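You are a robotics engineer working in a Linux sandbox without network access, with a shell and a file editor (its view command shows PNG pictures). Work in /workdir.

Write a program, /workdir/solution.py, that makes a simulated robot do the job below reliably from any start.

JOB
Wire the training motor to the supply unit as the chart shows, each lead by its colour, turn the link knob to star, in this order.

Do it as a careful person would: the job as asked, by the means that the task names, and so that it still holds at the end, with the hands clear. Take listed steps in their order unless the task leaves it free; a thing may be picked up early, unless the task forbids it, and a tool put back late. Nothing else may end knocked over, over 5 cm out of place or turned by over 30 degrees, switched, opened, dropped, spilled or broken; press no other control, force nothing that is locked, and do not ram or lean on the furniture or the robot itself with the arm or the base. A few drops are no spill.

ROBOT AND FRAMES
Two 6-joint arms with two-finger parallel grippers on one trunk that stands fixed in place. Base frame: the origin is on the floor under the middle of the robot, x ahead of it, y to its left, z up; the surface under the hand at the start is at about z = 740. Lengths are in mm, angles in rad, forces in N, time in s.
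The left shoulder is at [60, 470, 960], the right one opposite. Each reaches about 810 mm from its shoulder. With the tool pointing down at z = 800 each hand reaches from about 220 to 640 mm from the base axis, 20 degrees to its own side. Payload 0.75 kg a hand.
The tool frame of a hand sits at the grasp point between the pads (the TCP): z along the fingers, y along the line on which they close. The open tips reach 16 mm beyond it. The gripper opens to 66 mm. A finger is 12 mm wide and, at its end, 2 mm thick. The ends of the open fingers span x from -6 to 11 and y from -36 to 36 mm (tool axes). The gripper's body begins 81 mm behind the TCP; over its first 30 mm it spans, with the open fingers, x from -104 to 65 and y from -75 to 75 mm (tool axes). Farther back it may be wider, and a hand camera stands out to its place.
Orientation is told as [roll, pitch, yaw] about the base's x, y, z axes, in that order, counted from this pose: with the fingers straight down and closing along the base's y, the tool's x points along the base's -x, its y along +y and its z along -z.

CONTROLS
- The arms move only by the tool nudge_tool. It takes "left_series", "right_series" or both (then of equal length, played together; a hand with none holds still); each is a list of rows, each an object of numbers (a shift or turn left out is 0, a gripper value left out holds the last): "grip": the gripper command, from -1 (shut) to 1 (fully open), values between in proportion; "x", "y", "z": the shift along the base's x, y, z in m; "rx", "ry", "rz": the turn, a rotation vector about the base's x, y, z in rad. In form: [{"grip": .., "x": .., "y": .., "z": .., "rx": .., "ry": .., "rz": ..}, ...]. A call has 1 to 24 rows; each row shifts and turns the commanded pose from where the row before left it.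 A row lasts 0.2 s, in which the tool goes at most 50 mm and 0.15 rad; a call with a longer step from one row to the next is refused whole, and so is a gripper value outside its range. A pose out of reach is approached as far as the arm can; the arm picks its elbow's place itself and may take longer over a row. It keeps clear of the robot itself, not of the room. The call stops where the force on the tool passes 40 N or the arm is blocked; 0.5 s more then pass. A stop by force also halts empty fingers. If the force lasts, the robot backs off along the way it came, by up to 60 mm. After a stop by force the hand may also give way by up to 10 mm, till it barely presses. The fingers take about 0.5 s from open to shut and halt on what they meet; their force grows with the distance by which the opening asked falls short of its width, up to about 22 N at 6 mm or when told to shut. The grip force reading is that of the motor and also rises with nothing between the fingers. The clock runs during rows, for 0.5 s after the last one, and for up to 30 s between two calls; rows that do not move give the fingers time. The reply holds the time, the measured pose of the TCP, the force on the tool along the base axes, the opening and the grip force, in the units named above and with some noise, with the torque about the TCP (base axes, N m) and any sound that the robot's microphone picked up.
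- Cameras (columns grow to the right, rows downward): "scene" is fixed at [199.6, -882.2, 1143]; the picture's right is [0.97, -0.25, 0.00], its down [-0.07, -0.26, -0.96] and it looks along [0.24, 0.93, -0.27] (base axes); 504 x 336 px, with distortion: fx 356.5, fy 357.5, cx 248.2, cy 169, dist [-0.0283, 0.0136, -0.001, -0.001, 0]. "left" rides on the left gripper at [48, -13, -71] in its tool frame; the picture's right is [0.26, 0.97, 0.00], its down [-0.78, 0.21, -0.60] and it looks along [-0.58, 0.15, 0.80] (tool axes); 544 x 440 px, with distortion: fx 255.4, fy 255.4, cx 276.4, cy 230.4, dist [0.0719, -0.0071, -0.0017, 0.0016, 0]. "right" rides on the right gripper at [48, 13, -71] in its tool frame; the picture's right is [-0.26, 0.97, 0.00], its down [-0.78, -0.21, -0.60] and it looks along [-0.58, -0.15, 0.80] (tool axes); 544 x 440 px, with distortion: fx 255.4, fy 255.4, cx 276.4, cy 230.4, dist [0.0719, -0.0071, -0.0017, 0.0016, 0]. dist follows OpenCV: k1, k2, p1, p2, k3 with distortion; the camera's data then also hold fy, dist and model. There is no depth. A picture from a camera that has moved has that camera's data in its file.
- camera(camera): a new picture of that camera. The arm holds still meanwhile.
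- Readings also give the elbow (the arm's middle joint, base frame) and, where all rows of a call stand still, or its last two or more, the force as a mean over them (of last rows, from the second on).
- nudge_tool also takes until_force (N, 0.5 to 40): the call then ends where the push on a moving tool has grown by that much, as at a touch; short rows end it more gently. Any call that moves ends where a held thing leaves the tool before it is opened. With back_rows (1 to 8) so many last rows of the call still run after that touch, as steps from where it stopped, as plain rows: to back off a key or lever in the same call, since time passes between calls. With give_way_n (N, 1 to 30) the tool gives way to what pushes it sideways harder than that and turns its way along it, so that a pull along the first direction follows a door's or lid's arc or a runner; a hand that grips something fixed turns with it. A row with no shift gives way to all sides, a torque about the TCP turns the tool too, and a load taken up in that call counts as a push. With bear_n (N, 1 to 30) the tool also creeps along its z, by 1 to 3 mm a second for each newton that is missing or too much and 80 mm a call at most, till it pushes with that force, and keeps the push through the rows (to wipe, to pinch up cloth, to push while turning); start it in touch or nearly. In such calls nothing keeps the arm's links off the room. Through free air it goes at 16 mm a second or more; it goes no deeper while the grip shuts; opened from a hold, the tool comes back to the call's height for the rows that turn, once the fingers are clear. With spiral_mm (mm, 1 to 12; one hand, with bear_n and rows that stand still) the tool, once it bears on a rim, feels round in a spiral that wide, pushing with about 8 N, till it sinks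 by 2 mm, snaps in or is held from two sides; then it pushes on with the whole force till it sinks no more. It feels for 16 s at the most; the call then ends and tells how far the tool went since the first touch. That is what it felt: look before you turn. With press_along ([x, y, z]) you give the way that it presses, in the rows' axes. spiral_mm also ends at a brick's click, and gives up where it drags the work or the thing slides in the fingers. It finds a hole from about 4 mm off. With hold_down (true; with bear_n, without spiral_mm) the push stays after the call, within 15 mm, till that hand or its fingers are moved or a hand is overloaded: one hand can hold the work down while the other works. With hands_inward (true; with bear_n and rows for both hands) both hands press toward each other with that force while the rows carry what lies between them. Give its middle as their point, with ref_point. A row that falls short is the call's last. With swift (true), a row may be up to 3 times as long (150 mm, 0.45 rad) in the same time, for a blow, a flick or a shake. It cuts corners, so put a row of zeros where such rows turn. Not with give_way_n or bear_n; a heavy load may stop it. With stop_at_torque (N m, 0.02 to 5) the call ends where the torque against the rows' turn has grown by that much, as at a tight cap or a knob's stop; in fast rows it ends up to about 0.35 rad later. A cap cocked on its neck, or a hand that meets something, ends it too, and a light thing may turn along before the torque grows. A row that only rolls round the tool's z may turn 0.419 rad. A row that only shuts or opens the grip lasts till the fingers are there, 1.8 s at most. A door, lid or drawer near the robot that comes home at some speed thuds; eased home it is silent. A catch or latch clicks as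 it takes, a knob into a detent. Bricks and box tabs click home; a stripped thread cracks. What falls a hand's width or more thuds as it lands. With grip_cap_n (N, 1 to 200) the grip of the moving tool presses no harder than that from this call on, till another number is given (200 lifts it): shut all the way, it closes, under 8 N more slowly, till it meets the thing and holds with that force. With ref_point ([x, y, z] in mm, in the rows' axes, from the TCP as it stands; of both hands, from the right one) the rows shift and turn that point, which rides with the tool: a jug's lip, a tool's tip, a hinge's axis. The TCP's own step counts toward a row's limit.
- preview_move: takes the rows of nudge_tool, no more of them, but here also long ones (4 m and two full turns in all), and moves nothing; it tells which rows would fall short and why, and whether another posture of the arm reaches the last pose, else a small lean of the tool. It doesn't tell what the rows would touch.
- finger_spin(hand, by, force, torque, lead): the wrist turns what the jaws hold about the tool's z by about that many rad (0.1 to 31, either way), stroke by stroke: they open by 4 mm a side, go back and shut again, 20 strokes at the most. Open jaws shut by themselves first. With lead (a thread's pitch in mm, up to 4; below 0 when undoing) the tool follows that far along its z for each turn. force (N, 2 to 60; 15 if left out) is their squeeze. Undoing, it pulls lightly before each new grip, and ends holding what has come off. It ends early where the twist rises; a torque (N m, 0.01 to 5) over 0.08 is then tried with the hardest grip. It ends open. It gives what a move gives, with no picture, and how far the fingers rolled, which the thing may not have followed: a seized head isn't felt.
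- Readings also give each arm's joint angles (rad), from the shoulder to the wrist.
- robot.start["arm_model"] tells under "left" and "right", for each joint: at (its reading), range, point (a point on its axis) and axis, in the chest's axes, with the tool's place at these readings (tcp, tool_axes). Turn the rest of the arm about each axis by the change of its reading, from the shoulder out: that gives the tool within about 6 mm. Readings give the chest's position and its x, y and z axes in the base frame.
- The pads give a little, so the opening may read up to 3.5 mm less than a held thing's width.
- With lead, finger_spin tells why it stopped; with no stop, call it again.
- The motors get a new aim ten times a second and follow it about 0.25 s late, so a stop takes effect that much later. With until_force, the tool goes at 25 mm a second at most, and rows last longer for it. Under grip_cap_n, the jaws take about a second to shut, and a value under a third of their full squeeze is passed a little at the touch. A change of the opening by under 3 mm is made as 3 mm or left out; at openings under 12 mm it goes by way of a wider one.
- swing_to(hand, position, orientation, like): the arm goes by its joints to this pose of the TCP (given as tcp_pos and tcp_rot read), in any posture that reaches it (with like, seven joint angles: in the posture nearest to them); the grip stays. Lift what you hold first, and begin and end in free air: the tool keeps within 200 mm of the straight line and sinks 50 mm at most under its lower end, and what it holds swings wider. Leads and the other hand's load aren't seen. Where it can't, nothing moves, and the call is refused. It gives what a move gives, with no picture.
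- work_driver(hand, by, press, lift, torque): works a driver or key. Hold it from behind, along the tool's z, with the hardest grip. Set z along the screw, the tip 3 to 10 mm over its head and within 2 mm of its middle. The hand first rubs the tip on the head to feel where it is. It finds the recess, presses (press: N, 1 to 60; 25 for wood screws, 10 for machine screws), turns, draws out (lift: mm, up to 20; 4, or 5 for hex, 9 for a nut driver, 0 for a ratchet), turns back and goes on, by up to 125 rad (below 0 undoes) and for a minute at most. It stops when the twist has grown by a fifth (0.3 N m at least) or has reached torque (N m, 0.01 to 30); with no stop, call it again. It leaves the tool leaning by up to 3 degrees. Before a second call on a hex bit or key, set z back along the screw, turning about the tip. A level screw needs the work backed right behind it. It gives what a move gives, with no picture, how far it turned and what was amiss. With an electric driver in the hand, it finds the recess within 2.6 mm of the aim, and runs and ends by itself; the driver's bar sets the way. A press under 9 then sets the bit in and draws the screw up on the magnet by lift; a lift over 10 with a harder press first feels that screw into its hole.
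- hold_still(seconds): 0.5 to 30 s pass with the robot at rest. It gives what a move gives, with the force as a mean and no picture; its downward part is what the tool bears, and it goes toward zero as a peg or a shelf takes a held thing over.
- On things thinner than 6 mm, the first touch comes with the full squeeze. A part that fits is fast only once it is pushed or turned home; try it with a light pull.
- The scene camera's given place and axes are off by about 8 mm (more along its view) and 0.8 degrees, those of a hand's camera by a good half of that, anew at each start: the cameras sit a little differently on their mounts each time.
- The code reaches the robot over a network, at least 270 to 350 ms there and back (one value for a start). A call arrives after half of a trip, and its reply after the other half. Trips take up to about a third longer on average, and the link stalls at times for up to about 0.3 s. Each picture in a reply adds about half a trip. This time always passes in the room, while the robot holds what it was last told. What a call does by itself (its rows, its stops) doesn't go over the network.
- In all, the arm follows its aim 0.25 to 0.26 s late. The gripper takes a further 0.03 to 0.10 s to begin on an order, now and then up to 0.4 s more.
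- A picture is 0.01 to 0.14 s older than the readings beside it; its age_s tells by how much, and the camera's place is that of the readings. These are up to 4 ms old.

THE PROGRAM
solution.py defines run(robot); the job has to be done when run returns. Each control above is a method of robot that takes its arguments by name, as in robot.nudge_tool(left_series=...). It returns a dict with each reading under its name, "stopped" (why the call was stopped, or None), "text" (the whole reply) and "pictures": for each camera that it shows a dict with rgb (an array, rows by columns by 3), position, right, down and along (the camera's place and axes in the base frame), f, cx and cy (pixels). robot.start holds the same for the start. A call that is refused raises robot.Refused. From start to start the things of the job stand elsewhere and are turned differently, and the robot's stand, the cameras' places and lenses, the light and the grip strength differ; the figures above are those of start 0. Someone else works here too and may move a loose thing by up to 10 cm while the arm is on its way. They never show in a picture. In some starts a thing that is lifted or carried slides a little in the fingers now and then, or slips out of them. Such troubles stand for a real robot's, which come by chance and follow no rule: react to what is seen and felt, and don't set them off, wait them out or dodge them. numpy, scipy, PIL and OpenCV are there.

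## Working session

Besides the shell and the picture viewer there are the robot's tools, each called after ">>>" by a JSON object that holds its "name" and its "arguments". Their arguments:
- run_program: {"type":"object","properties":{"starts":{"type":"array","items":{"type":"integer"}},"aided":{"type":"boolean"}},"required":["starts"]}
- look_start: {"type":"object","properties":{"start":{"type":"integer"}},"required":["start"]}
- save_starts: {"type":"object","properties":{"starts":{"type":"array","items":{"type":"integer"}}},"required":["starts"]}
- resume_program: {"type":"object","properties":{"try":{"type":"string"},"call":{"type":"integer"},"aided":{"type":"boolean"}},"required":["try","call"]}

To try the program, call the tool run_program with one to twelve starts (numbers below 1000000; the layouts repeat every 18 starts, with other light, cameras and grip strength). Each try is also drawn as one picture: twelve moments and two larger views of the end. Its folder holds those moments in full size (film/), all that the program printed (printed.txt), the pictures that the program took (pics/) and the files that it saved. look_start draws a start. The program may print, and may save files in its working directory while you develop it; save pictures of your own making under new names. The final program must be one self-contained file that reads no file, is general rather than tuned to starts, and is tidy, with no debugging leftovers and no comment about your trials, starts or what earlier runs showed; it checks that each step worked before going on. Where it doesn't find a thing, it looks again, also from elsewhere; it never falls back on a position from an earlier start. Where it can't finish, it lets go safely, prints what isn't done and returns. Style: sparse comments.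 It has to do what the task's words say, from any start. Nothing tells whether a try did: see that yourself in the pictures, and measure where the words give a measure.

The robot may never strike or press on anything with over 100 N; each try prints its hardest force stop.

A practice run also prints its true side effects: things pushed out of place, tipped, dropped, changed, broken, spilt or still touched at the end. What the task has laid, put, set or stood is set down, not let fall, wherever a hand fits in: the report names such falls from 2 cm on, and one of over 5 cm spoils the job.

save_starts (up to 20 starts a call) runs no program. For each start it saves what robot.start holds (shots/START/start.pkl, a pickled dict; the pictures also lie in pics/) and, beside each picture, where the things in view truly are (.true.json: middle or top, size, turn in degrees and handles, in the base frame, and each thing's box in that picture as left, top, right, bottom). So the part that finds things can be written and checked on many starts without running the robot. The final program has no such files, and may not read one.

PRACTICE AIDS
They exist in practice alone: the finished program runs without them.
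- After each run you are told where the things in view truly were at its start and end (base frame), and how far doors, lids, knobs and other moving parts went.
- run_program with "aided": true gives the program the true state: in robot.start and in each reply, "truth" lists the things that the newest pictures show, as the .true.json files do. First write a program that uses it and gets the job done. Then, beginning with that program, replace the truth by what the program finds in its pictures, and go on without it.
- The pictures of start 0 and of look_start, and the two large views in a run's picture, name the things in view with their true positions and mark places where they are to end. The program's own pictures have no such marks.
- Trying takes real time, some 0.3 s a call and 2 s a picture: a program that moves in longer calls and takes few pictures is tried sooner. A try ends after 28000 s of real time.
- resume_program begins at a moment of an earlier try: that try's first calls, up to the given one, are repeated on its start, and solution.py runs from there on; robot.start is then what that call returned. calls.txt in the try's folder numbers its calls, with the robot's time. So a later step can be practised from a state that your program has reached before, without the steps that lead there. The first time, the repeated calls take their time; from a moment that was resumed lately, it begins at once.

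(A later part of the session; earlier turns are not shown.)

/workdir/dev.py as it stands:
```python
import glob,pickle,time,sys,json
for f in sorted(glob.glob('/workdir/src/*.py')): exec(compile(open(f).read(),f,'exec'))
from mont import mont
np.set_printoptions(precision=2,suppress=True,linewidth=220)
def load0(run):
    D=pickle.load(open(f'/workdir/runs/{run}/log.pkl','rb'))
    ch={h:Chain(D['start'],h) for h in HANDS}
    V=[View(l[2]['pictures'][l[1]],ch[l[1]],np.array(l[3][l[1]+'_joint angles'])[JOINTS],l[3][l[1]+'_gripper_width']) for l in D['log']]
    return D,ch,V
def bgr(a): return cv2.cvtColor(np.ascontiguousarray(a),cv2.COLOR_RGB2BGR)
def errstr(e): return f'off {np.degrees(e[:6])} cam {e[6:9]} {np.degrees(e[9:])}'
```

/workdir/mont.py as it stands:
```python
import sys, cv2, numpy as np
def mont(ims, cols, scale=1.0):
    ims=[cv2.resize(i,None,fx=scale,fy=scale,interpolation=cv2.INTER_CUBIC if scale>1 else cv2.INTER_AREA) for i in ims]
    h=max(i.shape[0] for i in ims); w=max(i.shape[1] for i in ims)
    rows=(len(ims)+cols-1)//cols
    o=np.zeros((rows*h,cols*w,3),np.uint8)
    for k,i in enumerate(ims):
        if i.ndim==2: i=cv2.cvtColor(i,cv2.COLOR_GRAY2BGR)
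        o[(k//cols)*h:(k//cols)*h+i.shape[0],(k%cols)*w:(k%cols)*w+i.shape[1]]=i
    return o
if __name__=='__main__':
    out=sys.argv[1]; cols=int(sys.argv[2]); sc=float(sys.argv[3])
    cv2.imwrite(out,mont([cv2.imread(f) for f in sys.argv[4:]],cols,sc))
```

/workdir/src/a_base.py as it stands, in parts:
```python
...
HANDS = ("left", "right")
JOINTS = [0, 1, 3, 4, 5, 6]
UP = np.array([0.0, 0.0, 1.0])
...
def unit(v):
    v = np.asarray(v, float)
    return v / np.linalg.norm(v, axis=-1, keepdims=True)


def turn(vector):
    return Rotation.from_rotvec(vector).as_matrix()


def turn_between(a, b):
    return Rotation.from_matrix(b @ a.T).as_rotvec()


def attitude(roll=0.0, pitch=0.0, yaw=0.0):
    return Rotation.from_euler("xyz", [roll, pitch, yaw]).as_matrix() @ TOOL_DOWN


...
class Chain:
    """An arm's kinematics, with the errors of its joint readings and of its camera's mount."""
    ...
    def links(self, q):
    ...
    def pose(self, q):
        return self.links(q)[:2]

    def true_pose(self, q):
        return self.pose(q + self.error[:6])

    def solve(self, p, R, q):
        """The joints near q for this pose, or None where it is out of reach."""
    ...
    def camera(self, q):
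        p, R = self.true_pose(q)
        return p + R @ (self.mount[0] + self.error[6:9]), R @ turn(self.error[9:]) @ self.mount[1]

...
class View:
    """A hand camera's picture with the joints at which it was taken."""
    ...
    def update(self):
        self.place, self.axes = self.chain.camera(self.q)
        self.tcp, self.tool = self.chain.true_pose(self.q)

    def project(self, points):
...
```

```bash
cd /workdir; cat > t7.py <<'E'
exec(open('dev.py').read())
o=pickle.load(open('runs/005_start0/fr.pkl','rb'))
n=len(o)//2
for i in range(n):
    print(' | '.join(f"{np.degrees(o[k][2]-o[k-i][2])[0]:5.2f} "+' '.join('%5.2f'%a for a in np.degrees(o[k][2]-o[k][3]))+f" F"+' '.join('%3.0f'%a for a in o[k][4]) for k in (i,n+i)))
D,ch,V=load0('005_start0')
cv2.imwrite('v/a.png',mont([bgr(v.rgb) for v in V[::2]],3))
E
python3 t7.py
```

```text
 0.00  0.04  0.30 -1.57  0.10  0.58 -0.06 F -3   4   1 |  0.00  0.07 -0.01 -1.98  0.40  0.74 -0.20 F -5  -6   1
 0.25  0.08  0.31 -1.87  0.32  0.59  0.05 F -4   4   2 |  0.25  0.14 -0.23 -1.53  0.19  0.18 -0.11 F -7  -7   1
 0.50  0.24  0.23 -1.85 -0.06  0.42  0.19 F -6   7   0 |  0.50 -0.03 -0.10 -1.69  0.43  0.36 -0.17 F -5  -6   0
 0.75  0.11  0.39 -2.02  0.24  0.67  0.25 F -4   4   1 |  0.75  0.11 -0.21 -1.60  0.13  0.15 -0.04 F -6  -8  -0
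 1.00  0.31  0.37 -2.15 -0.08  0.76  0.52 F -6   6   0 |  1.00  0.10 -0.21 -1.55  0.18  0.19  0.23 F -5  -6   2
 1.25  0.16  0.22 -1.88  0.23  0.50  0.26 F -5   7   1 |  1.25  0.09 -0.09 -1.82  0.30  0.54  0.11 F -5  -7   1
 1.50  0.26  0.17 -1.82 -0.17  0.24  0.56 F -6   6  -0 |  1.50 -0.01 -0.25 -1.71  0.43  0.46 -0.18 F -5  -8   1
 1.75  0.27  0.30 -2.11 -0.11  0.61  0.67 F -5   7   1 |  1.75  0.03 -0.15 -1.84  0.38  0.58 -0.27 F -6  -7   1
 1.75  0.25  0.27 -2.07 -0.10  0.61  0.65 F -4   6   0 |  1.75 -0.00 -0.29 -1.57  0.42  0.32 -0.33 F -6  -9   1
 1.75  0.20  0.28 -2.11  0.02  0.70  0.53 F -5   7   1 |  1.75 -0.00 -0.29 -1.57  0.42  0.32 -0.33 F -6  -7   0
 1.75  0.17  0.20 -1.98  0.03  0.64  0.50 F -5   6   1 |  1.75 -0.02 -0.34 -1.48  0.43  0.28 -0.34 F -5  -7   0
 1.50 -0.06 -0.07 -1.66 -0.34  0.28  0.34 F -3   3   0 |  1.50 -0.27 -0.55 -1.23  0.23  0.32 -0.31 F -0   0   1
 1.25 -0.31 -0.30 -1.46 -0.12 -0.01 -0.18 F -4   5   0 |  1.25 -0.42 -0.82 -0.95 -0.11  0.04 -0.01 F -3  -2   1
 1.00 -0.28 -0.58 -1.16 -0.33  0.30 -0.01 F  2  -3   0 |  1.00 -0.31 -1.03 -0.78 -0.24  0.00  0.03 F  1   3   1
 0.75 -0.17 -0.81 -0.92 -0.51 -0.17  0.43 F  0  -1  -0 |  0.75 -0.40 -1.24 -0.88 -0.06  0.33 -0.18 F  6   7  -1
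 0.50 -0.26 -1.02 -1.24  0.06  0.45  0.15 F  5  -4  -2 |  0.50 -0.48 -1.54 -0.76  0.22  0.27 -0.35 F  6   7  -3
 0.25 -0.43 -1.26 -1.03  0.05  0.18 -0.18 F  3  -4  -3 |  0.25 -0.47 -1.70 -0.69  0.11  0.11 -0.43 F  3   5  -3
 0.00 -0.35 -1.49 -0.80 -0.20 -0.12 -0.10 F  6  -8  -3 |  0.00 -0.49 -1.82 -0.61 -0.02  0.20 -0.51 F  7   8  -2
-0.25 -0.31 -1.45 -0.87 -0.19  0.07 -0.19 F  7  -8  -3 | -0.25 -0.42 -1.62 -0.87 -0.28  0.38  0.04 F  8   8  -2
-0.50 -0.34 -1.19 -1.25 -0.23  0.41  0.08 F  6  -8  -3 | -0.50 -0.56 -1.85 -0.53 -0.11 -0.05 -0.12 F  6   7  -4
-0.75 -0.28 -1.36 -0.99 -0.49  0.20  0.22 F  6  -7  -2 | -0.75 -0.41 -1.76 -0.73 -0.19  0.19 -0.06 F  6   7  -3
-0.75 -0.26 -1.36 -0.99 -0.50  0.18  0.24 F  5  -6  -3 | -0.75 -0.40 -1.74 -0.74 -0.19  0.19 -0.05 F  6   7  -3
-0.75 -0.25 -1.33 -1.00 -0.50  0.17  0.25 F  5  -4  -2 | -0.75 -0.39 -1.71 -0.78 -0.20  0.20 -0.03 F  5   7  -2
-0.75 -0.26 -1.28 -1.06 -0.46  0.23  0.28 F  4  -5  -3 | -0.75 -0.38 -1.69 -0.80 -0.20  0.19 -0.02 F  6   7  -3
-0.50  0.03 -1.06 -1.25 -0.34  0.37  0.65 F  8  -8  -3 | -0.50 -0.10 -1.44 -1.02  0.04  0.42  0.27 F  4   4  -2
-0.25  0.08 -0.77 -1.54  0.11  0.19 -0.08 F  0   1  -3 | -0.25  0.09 -1.15 -1.36  0.10  0.72  0.07 F  3   1  -1
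 0.00  0.19 -0.49 -1.79 -0.05  0.40 -0.00 F -2   3  -2 |  0.00  0.12 -0.91 -1.55  0.17  0.34  0.16 F -3  -3  -2
 0.25  0.03 -0.17 -2.10  0.20  0.70 -0.04 F -2   3  -1 |  0.25  0.10 -0.64 -1.79  0.17  0.62  0.02 F -4  -5  -1
 0.50  0.19  0.02 -1.75  0.22  0.19  0.05 F -4   6   0 |  0.50  0.24 -0.44 -1.60  0.07  0.27  0.26 F -6  -6  -0
 0.75  0.11  0.29 -1.98  0.34  0.57  0.17 F -4   5   2 |  0.75  0.23 -0.22 -1.74  0.12  0.53  0.27 F -6  -8   1
 1.00  0.23  0.24 -1.88  0.02  0.29  0.36 F -6   7   0 |  1.00  0.24 -0.36 -1.40 -0.04 -0.04  0.31 F -7  -8   1
 1.25  0.20  0.36 -2.07  0.17  0.59  0.33 F -5   7   1 |  1.25  0.27 -0.26 -1.66  0.07  0.29  0.40 F -5  -6   1
-0.75 -0.21 -1.33 -1.00 -0.47  0.00  0.09 F  7  -8  -2 | -0.75 -0.23 -1.61 -0.86 -0.15  0.33 -0.17 F  7   7  -2
 1.25  0.05  0.31 -1.99  0.02  0.53  0.38 F -6   6   2 |  1.25  0.04 -0.00 -2.13  0.14  0.86  0.43 F -7  -7   0
 0.25 -0.31 -0.70 -1.22 -0.26  0.35 -0.08 F  5  -6  -1 |  0.25 -0.46 -1.04 -1.10  0.09  0.34 -0.59 F  1   3  -1
-0.75 -0.32 -1.12 -1.35  0.00  0.33 -0.06 F  5  -6  -3 | -0.75 -0.40 -1.46 -1.16 -0.05  0.61 -0.45 F  7   9  -3
-0.75 -0.30 -1.05 -1.42 -0.00  0.34 -0.05 F  3  -4  -3 | -0.75 -0.40 -1.37 -1.20  0.02  0.30 -0.29 F  1   3  -2
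-0.75 -0.31 -1.05 -1.41  0.04  0.31 -0.19 F  2  -3  -2 | -0.75 -0.38 -1.38 -1.15  0.01  0.26 -0.26 F  1   2  -3
```

View /workdir/v/a.png

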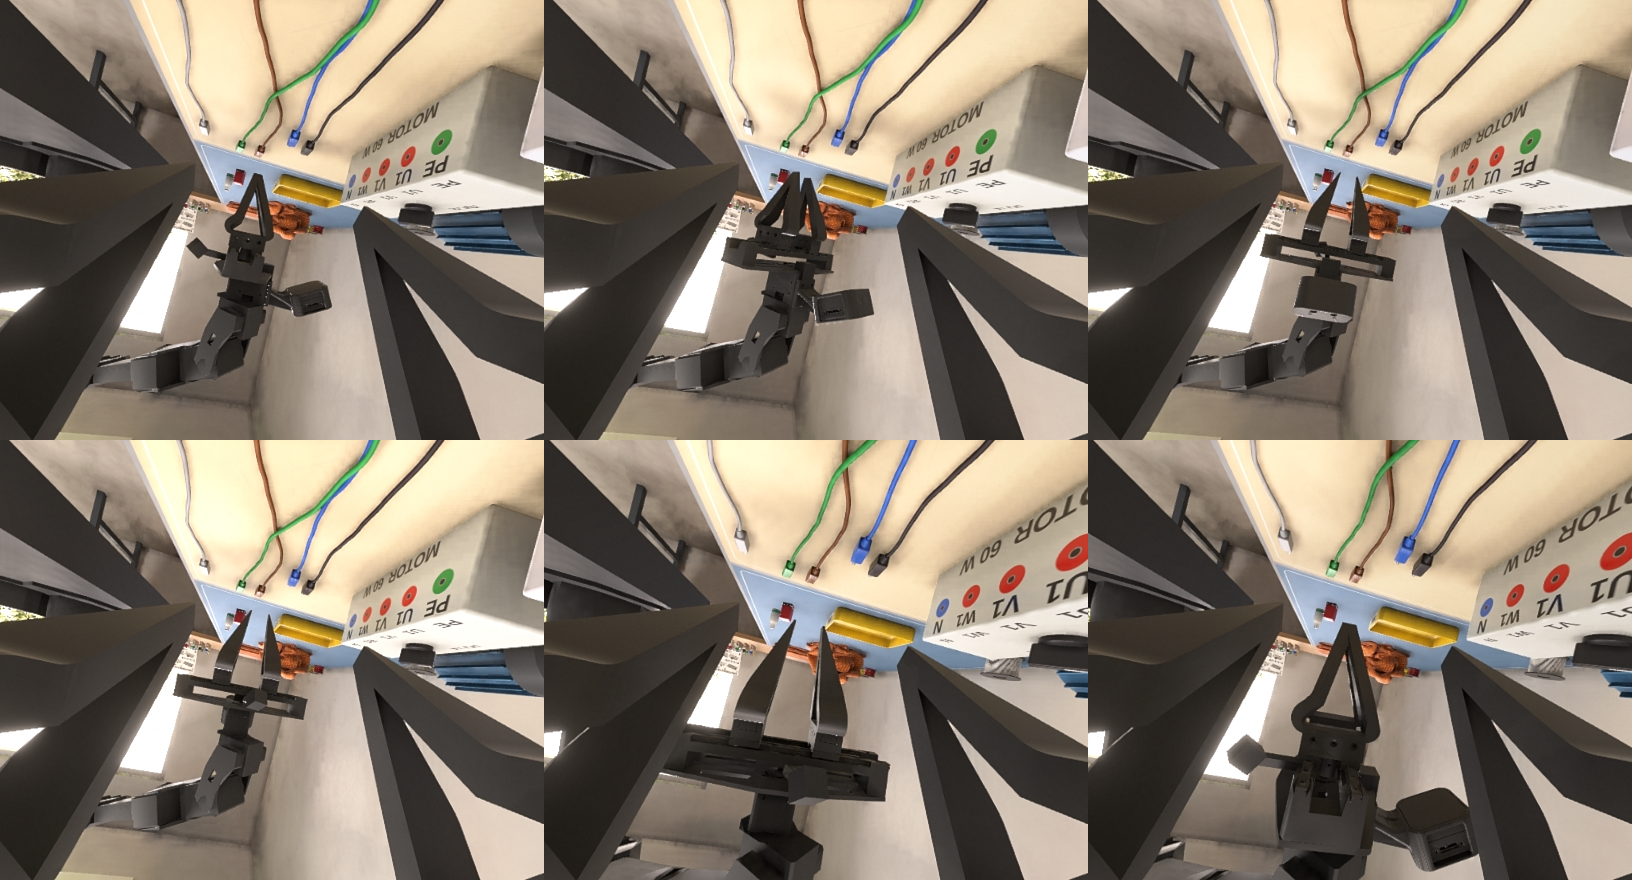

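```bash
cd /workdir; cat > t8.py <<'E'
exec(open('dev.py').read())
o=pickle.load(open('runs/005_start0/fr.pkl','rb'))
D,ch,V=load0('005_start0'); E=pickle.load(open(f'runs/004_start0/err.pkl','rb'))
n=len(o)//2
for i in list(range(0,11))+list(range(14,22)):
    s=''
    for k in (i,n+i):
        c=ch[o[k][0]];pc,Rc=c.pose(o[k][2]);p,R=c.pose(o[k][3])
        s+=f'{pc-p} {np.degrees(turn_between(R,Rc))}'.ljust(50)
    print(s)
for h in ch: ch[h].error=E[h]
for v in V: v.update()
ims=[];s=4
for (vl,vr,ax,off) in((V[8],V[9],1,0),(V[10],V[11],0,12)):
    A,Z=np.meshgrid(np.arange(-110,90,1/s),np.arange(-150,30,1/s))
    P=np.zeros(A.shape+(3,));P[...,ax]=A;P[...,2]=Z;P[...,1-ax]=off
    u=vl.project(vr.tcp+P@vr.tool.T).astype(np.float32)
    im=bgr((255*(cv2.remap(vl.rgb,u[...,0],u[...,1],cv2.INTER_CUBIC)/255)**.6).astype(np.uint8))
    for a in range(-110,90,10): 
        for z in range(-150,30,10): cv2.circle(im,((a+110)*s,(z+150)*s),1 if a*z else 2,(0,0,255),-1)
        cv2.putText(im,str(a),((a+110)*s,12),0,.35,(0,255,255))
    for z in range(-150,30,10): cv2.putText(im,str(z),(0,(z+150)*s),0,.35,(0,255,255))
    ims.append(im)
cv2.imwrite('v/a.png',mont(ims,2))
E
python3 t8.py
```

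```text
[ 4.04 -4.97  5.52] [-0.53 -0.44 -0.01]           [ 4.94  7.37 10.52] [ 1.09 -0.67  0.03]           
[ 4.46 -6.83  7.04] [-0.9  -0.47  0.15]           [ 4.56  7.33 10.44] [ 1.23 -0.99  0.15]           
[ 4.57 -7.68  7.87] [-0.86 -0.85 -0.06]           [5.27 6.68 9.97] [ 1.26 -0.74 -0.08]              
[ 4.75 -7.22  7.09] [-0.89 -0.48  0.29]           [ 5.15  7.42 10.69] [ 1.28 -1.06  0.08]           
[ 4.32 -8.35  7.92] [-0.79 -0.69  0.21]           [ 4.82  7.15 10.32] [ 1.3  -0.92 -0.21]           
[ 4.37 -7.67  7.95] [-1.03 -0.61  0.22]           [ 4.77  7.37 10.45] [ 1.2  -0.73 -0.18]           
[ 4.9  -8.08  8.38] [-1.04 -0.99  0.23]           [ 5.1   6.99 11.28] [ 1.32 -0.77 -0.05]           
[ 4.81 -8.38  8.41] [-0.94 -0.8   0.37]           [ 5.02  7.29 11.01] [ 1.22 -0.75  0.09]           
[ 4.82 -8.18  8.51] [-0.94 -0.8   0.37]           [ 4.82  6.89 11.01] [ 1.33 -0.81  0.11]           
[ 4.82 -7.98  8.51] [-0.94 -0.68  0.37]           [ 4.82  6.89 11.01] [ 1.33 -0.81  0.11]           
[ 4.71 -7.48  8.51] [-0.94 -0.68  0.37]           [ 4.72  6.59 11.01] [ 1.33 -0.81  0.11]           
[ 7.05 -3.32 12.79] [-1.17 -1.57  0.35]           [ 6.95  1.72 15.99] [ 1.22 -1.29 -0.22]           
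[ 6.67 -3.68 15.87] [-1.37 -1.19  0.46]           [ 6.97  1.78 18.17] [ 1.54 -1.31 -0.25]           
[ 7.86 -2.63 17.14] [-1.51 -1.44  0.3 ]           [ 7.36  1.93 19.34] [ 1.62 -1.56 -0.11]           
[ 7.84 -2.87 18.32] [-1.6  -1.81  0.16]           [ 7.44  1.07 20.02] [ 1.48 -1.64 -0.01]           
[ 7.4 -2.8 18.2] [-1.45 -1.71  0.05]              [ 7.8  1.4 19.5] [ 1.35 -1.65 -0.37]              
[ 8.04 -2.82 17.58] [-1.31 -1.56  0.35]           [ 8.24  0.72 20.08] [ 1.65 -1.78 -0.39]           
[ 7.86 -2.44 18.06] [-1.28 -1.81  0.29]           [ 7.56  1.54 20.16] [ 1.5  -1.75 -0.29]           
[ 7.76 -2.54 17.96] [-1.28 -1.81  0.29]           [ 7.56  1.64 20.06] [ 1.5  -1.75 -0.29]           
```

View /workdir/v/a.png

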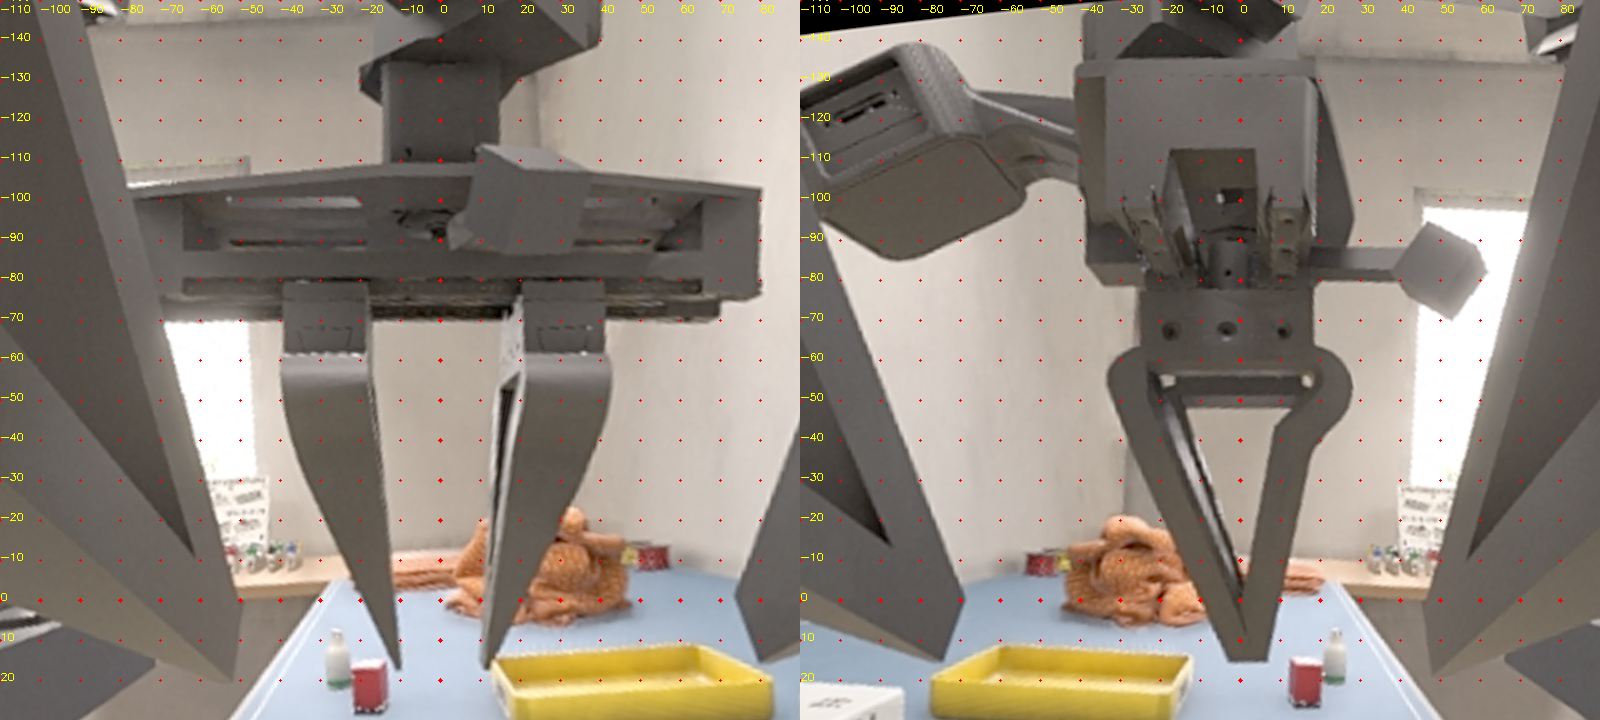

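```bash
cd /workdir; cat > t9.py <<'E'
exec(open('dev.py').read())
E=pickle.load(open(f'runs/004_start0/err.pkl','rb'))
D,ch,V=load0('004_start0')
for h in ch: ch[h].error=E[h]
L=pickle.load(open('runs/003_start0/log.pkl','rb'))
W=[View(o['pictures'][h],ch[h],ch[h].solve(np.array([450,120 if h=='left' else -120,850.]),attitude(),ch[h].at),66) for n,h,o in L]
def orth(v,O,a,b,ra,rb,s=8):
    A,B=np.meshgrid(np.arange(*ra,1/s),np.arange(*rb,1/s))
    u=v.project(O+A[...,None]*a+B[...,None]*b).astype(np.float32)
    im=bgr((255*(cv2.remap(v.rgb,u[...,0],u[...,1],cv2.INTER_CUBIC)/255)**.8).astype(np.uint8))
    for i in range(ra[0],ra[1],5):
        for j in range(rb[0],rb[1],5): cv2.circle(im,((i-ra[0])*s,(j-rb[0])*s),1 if i*j else 2,(0,0,255),-1)
    return im
a=unit([3,32,0]);b=np.cross(a,UP)
ims=[orth(W[k],np.array([441,178,z]),a,b,(-50,40),(-15,15)) for k in (4,2) for z in (754,747.5)]
a=unit([1,1,0]);b=np.cross(a,UP)
ims+=[orth(W[7],np.array([582.5,-120.5,z]),a,b,(-45,45),(-20,20)) for z in (841,821)]
cv2.imwrite('v/a.png',mont(ims,2))
print(W[7].place,W[4].place)
E
python3 t9.py
```

```text
[ 491.41 -114.83  964.79] [405.19 130.77 872.46]
```

View /workdir/v/a.png

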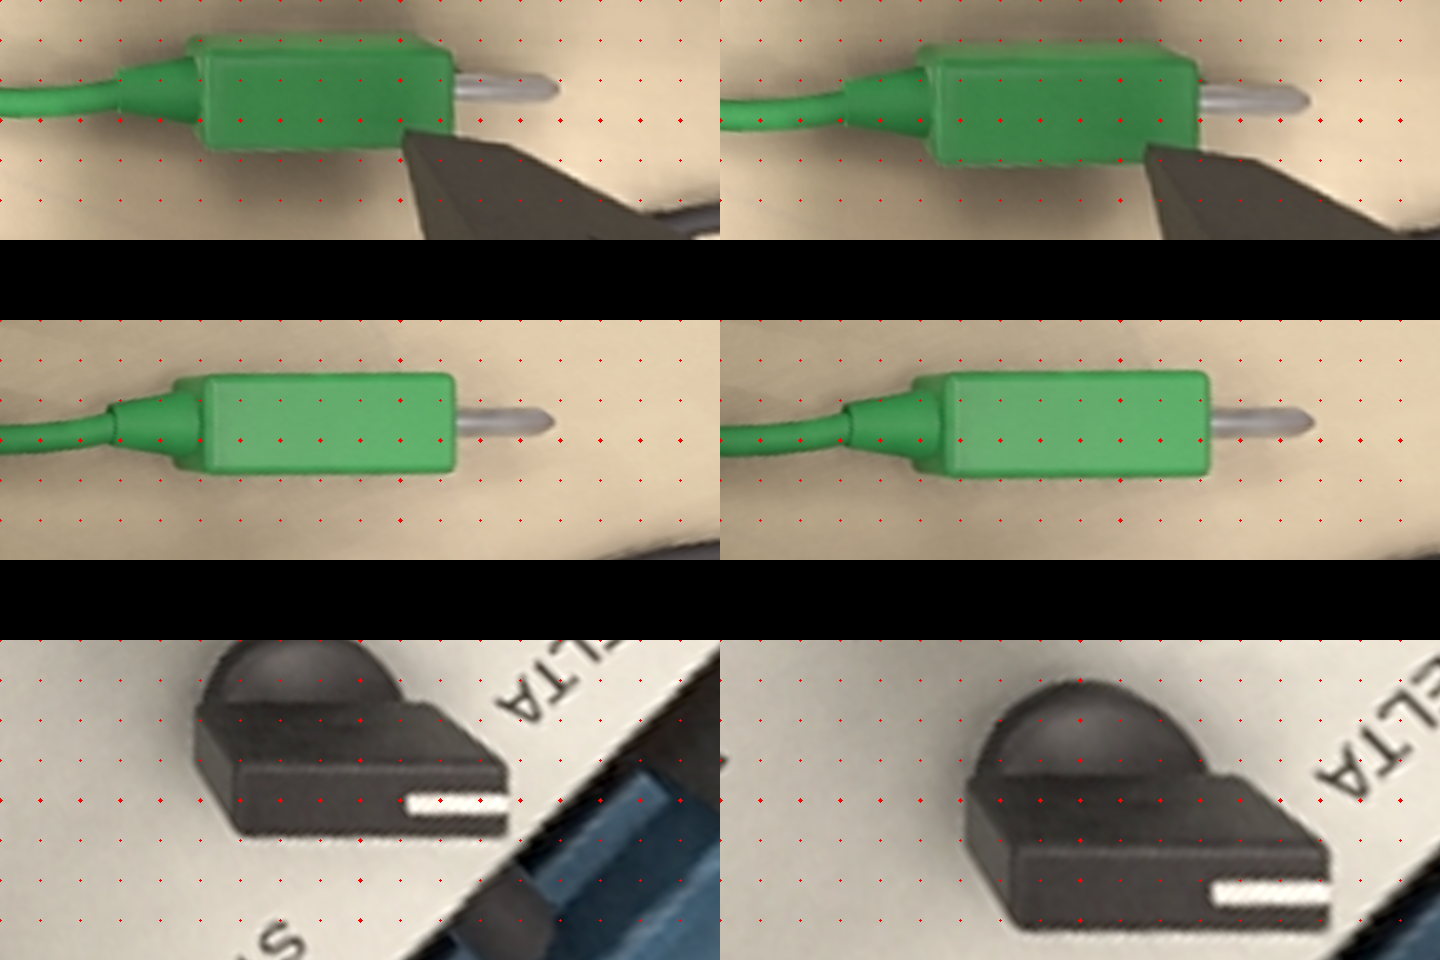

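```bash
cd /workdir; cat > src/c_arm.py <<'E'


# Motion: true poses are turned into joint aims that allow for each joint's friction.

PLAY = np.radians([0.25, 0.72, 0.45, 0.15, 0.12, 0.15])
SAG = np.radians([0.0, -0.5, -1.0, 0.0, 0.2, 0.0])
FULL_OPENING = 66.0
REACH = 588.0


class Trouble(Exception):
    """A step that did not work."""


class Arm:
    def __init__(self, robot, hand):
        self.robot, self.hand, self.side = robot, hand, 1 if hand == "left" else -1
        self.chain = Chain(robot.start, hand)
        self.play = np.zeros(6)
        self.read(robot.start)

    def read(self, reply):
        joints = np.array(reply[self.hand + "_joint angles"])[JOINTS]
        p, _, points, axes = self.chain.links(joints)
        J = np.cross(axes, p - points).T
        self.q = joints + J.T @ np.linalg.solve(J @ J.T + 4e4 * np.eye(3), reply[self.hand + "_tcp_pos"] - p)
        self.force = np.array(reply[self.hand + "_contact_force"], float)
        self.opening = reply[self.hand + "_gripper_width"]
        self.reply = reply

    @property
    def pose(self):
        return self.chain.true_pose(self.q)

    def stretch(self, p, R):
        """The distance from the shoulder to the wrist at this pose."""
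        chain = self.chain
        return np.linalg.norm(p - R[:, 2] * np.linalg.norm(chain.tcp - chain.points[4]) - chain.points[1])

    def joints_for(self, p, R, near):
        q = self.chain.solve(p, R, near + self.chain.error[:6]) if self.stretch(p, R) < REACH + 12 else None
        if q is None or (q < self.chain.limits[:, 0] + 0.05).any() or (q > self.chain.limits[:, 1] - 0.05).any():
            raise Trouble(f"the {self.hand} arm cannot reach {np.round(p)}")
        return q - self.chain.error[:6]

    def nudge(self, rows, **options):
        self.read(self.robot.nudge_tool(**{self.hand + "_series": rows}, **options))
        return self.reply["stopped"]

    def rows_for(self, aims):
        poses = [self.chain.pose(aim) for aim in aims]
        rows = []
        for (p0, R0), (p1, R1) in zip(poses, poses[1:]):
            shift, twist = p1 - p0, turn_between(R0, R1)
            n = int(max(np.linalg.norm(shift) / 48, np.linalg.norm(twist) / 0.145)) + 1
            rows += [dict(zip(("x", "y", "z", "rx", "ry", "rz"), map(float, np.r_[shift / 1000, twist] / n)))] * n
        return rows

    def follow(self, path, **options):
        """Runs through a list of joint positions; returns why it stopped, or None."""
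        last, play = self.q, self.play
        aims = [last + SAG + play]
        for q in path:
            play = np.clip(play + 15 * (q - last), -PLAY, PLAY)
            aims.append(q + SAG + play)
            last = q
        rows, before = self.rows_for(aims), self.q
        for k in range(0, len(rows), 24):
            stopped = self.nudge(rows[k:k + 24], **options)
            if stopped:
                self.play = np.zeros(6)
                return stopped
        slipped = (np.abs(self.q - before) > 0.003) & (np.abs(play) == PLAY)
        self.play = np.where(slipped, play, np.clip(play + last - self.q, -PLAY, PLAY))
        return None

    def line(self, poses, step=35.0):
        """Joint positions along straight lines through the poses, slowing toward the end."""
        path, q = [], self.q
        p0, R0 = self.pose
        for k, (p1, R1) in enumerate(poses):
            twist = turn_between(R0, R1)
            n = int(max(np.linalg.norm(p1 - p0) / step, np.linalg.norm(twist) / 0.13)) + 1
            shares = np.arange(1, n + 1) / n
            if k == len(poses) - 1:
                shares = np.r_[shares[:-1], 1 - np.array([0.45, 0.15, 0]) / n]
            for s in shares:
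                q = self.joints_for(p0 + s * (p1 - p0), turn(s * twist) @ R0, q)
                path.append(q)
            p0, R0 = p1, R1
        return path

    def move(self, p, R, via=(), step=35.0, within=None, **options):
        stopped = self.follow(self.line([*via, (np.asarray(p, float), R)], step), **options)
        for _ in range(4 if within else 0):
            if stopped or np.linalg.norm(self.pose[0] - p) < within:
                break
            stopped = self.follow(self.line([(np.asarray(p, float), R)]), **options)
        return stopped

    def grip(self, opening, **options):
        self.nudge([{"grip": float(np.clip(2 * opening / FULL_OPENING - 1, -1, 1))}], **options)

    def look(self):
        picture = self.robot.camera(camera=self.hand)["pictures"][self.hand]
        return View(picture, self.chain, self.q, self.opening)
E
cat > devhead.py <<'E'

import pickle, time
LOG = dict(views=[], calls=[], notes=[])
_TXT = open("log.txt", "w")
np.set_printoptions(precision=2, suppress=True, linewidth=220)
def note(*a):
    _TXT.write(f"[{len(LOG['calls'])}] " + " ".join(str(round(float(x), 2)) if isinstance(x, (float, np.floating)) else str(x) for x in a) + "\n"); _TXT.flush()
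def keep(tag, view, **info):
    LOG["views"].append(dict(tag=tag, call=len(LOG["calls"]), rgb=view.rgb, f=view.f, centre=view.centre, dist=view.dist, q=view.q, opening=view.opening,
        hand="left" if view.chain.points[0][1] > 0 else "right", error=view.chain.error.copy(), **info))
    note("view", len(LOG["views"]) - 1, tag)
class Recorder:
    def __init__(self, robot):
        self._r = robot; self.start = robot.start; self.Refused = robot.Refused; LOG["start"] = dict(robot.start)
    def __getattr__(self, name):
        f = getattr(self._r, name)
        def g(**k):
            o = f(**k)
            LOG["calls"].append((name, k, {a: b for a, b in o.items() if a != "pictures"}))
            return o
        return g
def dump():
    pickle.dump(LOG, open("log.pkl", "wb"))
E
cat >> dev.py <<'E'
def load(run):
    import copy
    d=glob.glob(f'/workdir/runs/{run}*')[0]
    D=pickle.load(open(d+'/log.pkl','rb'))
    ch={h:Chain(D['start'],h) for h in HANDS};V=[]
    for r in D['views']:
        v=View.__new__(View);v.__dict__.update(r);v.chain=copy.copy(ch[r['hand']]);v.chain.error=r['error'];v.update();V.append(v)
    return D,V
def note(*a): print(*a)
def keep(*a,**k): pass
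E
python3 -c "
import pickle;E=pickle.load(open('runs/004_start0/err.pkl','rb'));print('ERR=',{h:[round(float(x),5) for x in e] for h,e in E.items()})" > err0.py
cat src/a_base.py src/c_arm.py devhead.py err0.py > solution.py; cat >> solution.py <<'E'
def run(robot):
    robot=Recorder(robot)
    try: go(robot)
    finally: dump()
def go(robot):
    A={h:Arm(robot,h) for h in HANDS}
    for h in A: A[h].chain.error=np.array(ERR[h])
    a=A['left']
    def mv(p,R,**k):
        s=a.move(p,R,**k); note('to',np.array(p),'err',a.pose[0]-p,np.degrees(turn_between(R,a.pose[1])),'F',a.force,'w',a.opening,s)
    A['right'].move([330,-420,1000],attitude())
    pitch=-0.26
    R=attitude(0,pitch,np.pi/2)
    c=np.array([294,230-24+12,746.5])   # 12 mm from the rear of the body
    tip=np.array([2,0,16.])
    p=c+[0,0,-4]-R@tip
    mv(p+[0,0,80],R); a.grip(24)
    for dz in (40,20,8,3,0):
        mv(p+[0,0,dz],R,step=15)
        if dz in (20,0): keep('pre',a.look())
    a.grip(0); note(a.opening,a.reply['left_finger_force']); keep('shut',a.look())
    pg,Rg=a.pose
    hold=Rg.T@(np.array([294,230+24,746.5])-pg); ax=Rg.T@np.array([0,1.,0]); hold[1]=0; note('hold',hold,ax)
    mv(pg+[0,0,50],R); keep('lift',a.look())
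    R=attitude(-0.2,pitch,0)
    S=np.array([527.7,129,788.3])
    p=S-R@hold
    mv(p+[-80,0,30],R); keep('far',a.look())
    for dx in (-40,-25,-15,-8,-3):
        mv(p+[dx,0,0],R,step=10)
        if dx in(-25,-3): keep('near',a.look())
    for dx in (0,3,6,9,12,15,17,19,21):
        mv(p+[dx,0,0],R,step=10); note(a.reply['text'].split('\n')[-1])
        if dx in(6,21): keep('in',a.look())
    a.grip(24); keep('open',a.look())
    mv(a.pose[0]+[-10,0,40],R); a.grip(66); keep('off',a.look())
E
```

```text
(no output)
```

>>> {"name": "run_program", "arguments": {"starts": [0], "aided": true}}

```text
start 0: the program ran to its end; ended at 55 s after 39 calls; force stops 1, the hardest at 40 N; side effects: none; picture: runs/006_start0/film.png
truly, at the start (base frame, mm): brown lead middle [382.0, -70.0, 743.0]; brown plug middle [404.0, 182.0, 746.0], turned -11.0 degrees; brown plug middle [390.0, -327.0, 746.0], turned 40.0 degrees; black lead middle [463.0, 18.0, 743.0]; black plug middle [465.0, 279.0, 746.0], turned 46.0 degrees; black plug middle [461.0, -245.0, 746.0], turned 55.0 degrees; grey lead middle [294.0, -33.0, 743.0]; grey plug middle [294.0, 230.0, 746.0], turned 50.0 degrees; grey plug middle [294.0, -294.0, 746.0], turned 46.0 degrees; blue lead middle [422.0, 34.0, 743.0]; blue plug middle [414.0, 296.0, 746.0], turned 80.0 degrees; blue plug middle [433.0, -227.0, 746.0], turned 91.0 degrees; green lead middle [404.0, -78.0, 744.0]; green plug middle [441.0, 179.0, 746.0], turned 155.0 degrees; green plug middle [354.0, -334.0, 746.0], turned -29.0 degrees; link knob middle [582.0, -120.0, 830.0], turned to -45.0 degrees (shut -45.0, open 45.0)
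truly, at the end (base frame, mm): brown lead middle [382.0, -70.0, 743.0]; brown plug middle [404.0, 182.0, 746.0], turned 137.0 degrees; brown plug middle [390.0, -327.0, 746.0], turned 36.0 degrees; black lead middle [463.0, 18.0, 743.0]; black plug middle [465.0, 279.0, 746.0], turned 46.0 degrees; black plug middle [461.0, -245.0, 746.0], turned 55.0 degrees; grey lead middle [358.0, -37.0, 751.0]; grey plug middle [515.0, 130.0, 787.0], turned -78.0 degrees; grey plug middle [294.0, -286.0, 746.0], turned 169.0 degrees; blue lead middle [422.0, 34.0, 743.0]; blue plug middle [414.0, 296.0, 746.0], turned 80.0 degrees; blue plug middle [433.0, -227.0, 746.0], turned 91.0 degrees; green lead middle [404.0, -78.0, 744.0]; green plug middle [441.0, 179.0, 746.0], turned 155.0 degrees; green plug middle [354.0, -334.0, 746.0], turned -29.0 degrees; link knob middle [582.0, -120.0, 830.0], turned to -45.0 degrees (shut -45.0, open 45.0)
truly, parts that move: link knob turns from -45 (shut) to 45 (open) degrees: -45 at the start, -45 to -45 on the way, -45 at the end
```

```bash
cd /workdir; cat runs/006*/log.txt; cat > show.py <<'E'
exec(open('dev.py').read())
D,V=load(sys.argv[1]); cols=int(sys.argv[2]); sc=float(sys.argv[3])
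idx=[int(a) for a in sys.argv[4:]] or range(len(V))
ims=[]
for i in idx:
    im=bgr(V[i].rgb); cv2.putText(im,f'{i} {V[i].tag}',(4,16),0,.6,(0,0,255),2); ims.append(im)
cv2.imwrite('v/a.png',mont(ims,cols,sc))
E
python3 show.py 006 3 1 1 2 3 4 5 6 7 8 10; python3 -c "
import pickle
D=pickle.load(open('runs/006_start0/log.pkl','rb'))
for c in D['calls']:
    if c[2]['stopped']: print(c[2]['text'])"
```

```text
[2] to [294.   215.82 838.48] err [ 1.09 -0.38 -1.03] [ 0.15 -0.05 -0.39] F [ 0.5 -1.8  2. ] w 66.1 None
[4] to [294.   215.82 798.48] err [-0.11 -0.98  1.23] [-0.    0.22  0.1 ] F [ 0.4 -0.6  3.2] w 23.8 None
[5] to [294.   215.82 778.48] err [-0.39  0.1  -0.67] [-0.28 -0.04 -0.07] F [ 1.1 -0.5  2.5] w 23.8 None
[6] view 0 pre
[7] to [294.   215.82 766.48] err [ 0.88 -1.05 -0.15] [-0.15 -0.13 -0.02] F [-2.6  4.3  2.8] w 23.8 None
[8] to [294.   215.82 761.48] err [-0.67  0.94 -0.07] [0.07 0.01 0.08] F [ 1.  -0.4  3. ] w 23.8 None
[9] to [294.   215.82 758.48] err [ 0.75 -0.82  0.64] [ 0.01 -0.1  -0.11] F [-2.4  5.1  2.9] w 23.8 None
[10] view 1 pre
[11] 12.0 22.2
[12] view 2 shut
[12] hold [-34.88   0.    22.41] [-0.97  0.    0.26]
[13] to [295.17 214.53 809.18] err [-0.64 -0.34  1.61] [-0.25  0.07 -0.08] F [-0.9 -1.  -4.7] w 12.0 None
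[14] view 3 lift
[15] to [408.35 133.45 830.56] err [-1.76  2.73 -3.82] [ 0.5  -0.05  0.48] F [-4.8  4.   2. ] w 12.0 None
[16] view 4 far
[17] to [448.35 133.45 800.56] err [ 0.06  0.63 -0.41] [ 0.18  0.   -0.27] F [-7.3  4.3  1.7] w 12.0 None
[18] to [463.35 133.45 800.56] err [-0.05 -1.34 -1.01] [-0.32 -0.08 -0.02] F [-6.3  4.   1.9] w 12.0 None
[19] view 5 near
[20] to [473.35 133.45 800.56] err [-0.14  0.07  0.29] [-0.22  0.22 -0.09] F [-7.2  5.3  2.8] w 12.0 None
[21] to [480.35 133.45 800.56] err [-0.04  0.76 -0.18] [ 0.25 -0.06 -0.23] F [-7.1  4.7  1.2] w 12.0 None
[22] to [485.35 133.45 800.56] err [ 0.01 -0.39  0.32] [-0.04  0.03  0.18] F [-4.   2.2  1.3] w 12.0 None
[23] view 6 near
[24] to [488.35 133.45 800.56] err [0.18 0.26 0.  ] [-0.08  0.    0.19] F [-6.4  4.6  1.9] w 12.0 None
[24] chest axes: [[1.0, 0.0, 0.0], [0.0, 1.0, 0.0], [0.0, 0.0, 1.0]]
[25] to [491.35 133.45 800.56] err [ 0.06  0.   -0.09] [ 0.05  0.26 -0.04] F [-5.4  3.   0.3] w 12.0 None
[25] chest axes: [[1.0, 0.0, 0.0], [0.0, 1.0, 0.0], [0.0, 0.0, 1.0]]
[26] to [494.35 133.45 800.56] err [-1.33  0.47 -1.08] [ 0.06 -0.04 -0.07] F [-7.3  4.6  2.6] w 12.0 None
[26] chest axes: [[1.0, 0.0, 0.0], [0.0, 1.0, 0.0], [0.0, 0.0, 1.0]]
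[27] view 7 in
[28] to [497.35 133.45 800.56] err [-2.14  0.42 -1.04] [ 0.35  0.32 -0.22] F [-10.    7.2   3.2] w 12.0 None
[28] chest axes: [[1.0, 0.0, 0.0001], [0.0, 1.0, 0.0], [-0.0001, 0.0, 1.0]]
[29] to [500.35 133.45 800.56] err [-3.85 -0.2  -1.45] [0.26 0.89 0.19] F [-14.4   9.4   4.4] w 12.0 None
[29] chest axes: [[1.0, 0.0, 0.0002], [0.0, 1.0, -0.0001], [-0.0002, 0.0001, 1.0]]
[30] to [503.35 133.45 800.56] err [-3.16 -0.3  -1.71] [ 0.37  0.2  -0.2 ] F [-20.7  12.5   5.6] w 12.0 None
[30] chest axes: [[1.0, 0.0, 0.0004], [0.0, 1.0, -0.0001], [-0.0004, 0.0001, 1.0]]
[31] to [505.35 133.45 800.56] err [-4.79 -1.09 -2.12] [ 0.08  0.63 -0.18] F [-23.3  13.5   7.8] w 12.0 None
[31] chest axes: [[1.0, 0.0, 0.0004], [0.0, 1.0, -0.0002], [-0.0004, 0.0002, 1.0]]
[32] to [507.35 133.45 800.56] err [-6.42 -1.33 -2.96] [ 0.38  0.86 -0.54] F [-27.4  14.5   7.9] w 12.3 None
[32] chest axes: [[1.0, 0.0, 0.0006], [0.0, 1.0, -0.0002], [-0.0006, 0.0002, 1.0]]
[33] to [509.35 133.45 800.56] err [-8.43 -1.81 -3.32] [ 0.81  1.14 -0.36] F [-0.9  1.6  2.9] w 12.3 stopped in row 3 (left hand): the force on the tool passed its limit at 40 N (the readings are from after the stop); the commanded pose is now the measured one
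[33] stopped in row 3 (left hand): the force on the tool passed its limit at 40 N (the readings are from after the stop); the commanded pose is now the measured one
[34] view 8 in
[36] view 9 open
[37] to [491.05 131.8  837.23] err [-0.26  1.3  -2.58] [ 0.18  0.31 -0.21] F [ 7.4 -5.4 -3.7] w 24.1 None
[39] view 10 off
time_s: 48.9
left_tcp_pos: [501.9, 129.7, 796.9]
left_tcp_rot: [-0.18, -0.262, -0.035]
left_contact_force: [-0.9, 1.6, 2.9]
left_moment: [-0.07, 0.07, 0.05]
left_gripper_width: 12.3
left_finger_force: 21.4
left_joint angles: [0.658, 0.717, 0.0, 1.417, -0.005, 0.691, 0.602]
left_elbow: [252.0, 322.1, 1147.0]
right_tcp_pos: [334.3, -422.0, 1001.5]
right_tcp_rot: [-0.007, -0.031, -0.031]
right_contact_force: [1.2, 0.3, 0.0]
right_moment: [-0.03, 0.07, 0.0]
right_gripper_width: 66.1
right_finger_force: 0.0
right_joint angles: [0.183, -0.262, 0.0, 2.049, -0.014, 1.326, 0.216]
right_elbow: [40.1, -474.0, 1264.9]
left joints allow a turn about the tool's z of: [3.665, -2.443]
chest position: [-0.0, 0.0, 959.9]
chest axes: [[1.0, -0.0001, 0.0002], [0.0001, 1.0, 0.0], [-0.0002, 0.0, 1.0]]
stops so far: 1, the hardest at 40 N
stopped in row 3 (left hand): the force on the tool passed its limit at 40 N (the readings are from after the stop); the commanded pose is now the measured one
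```

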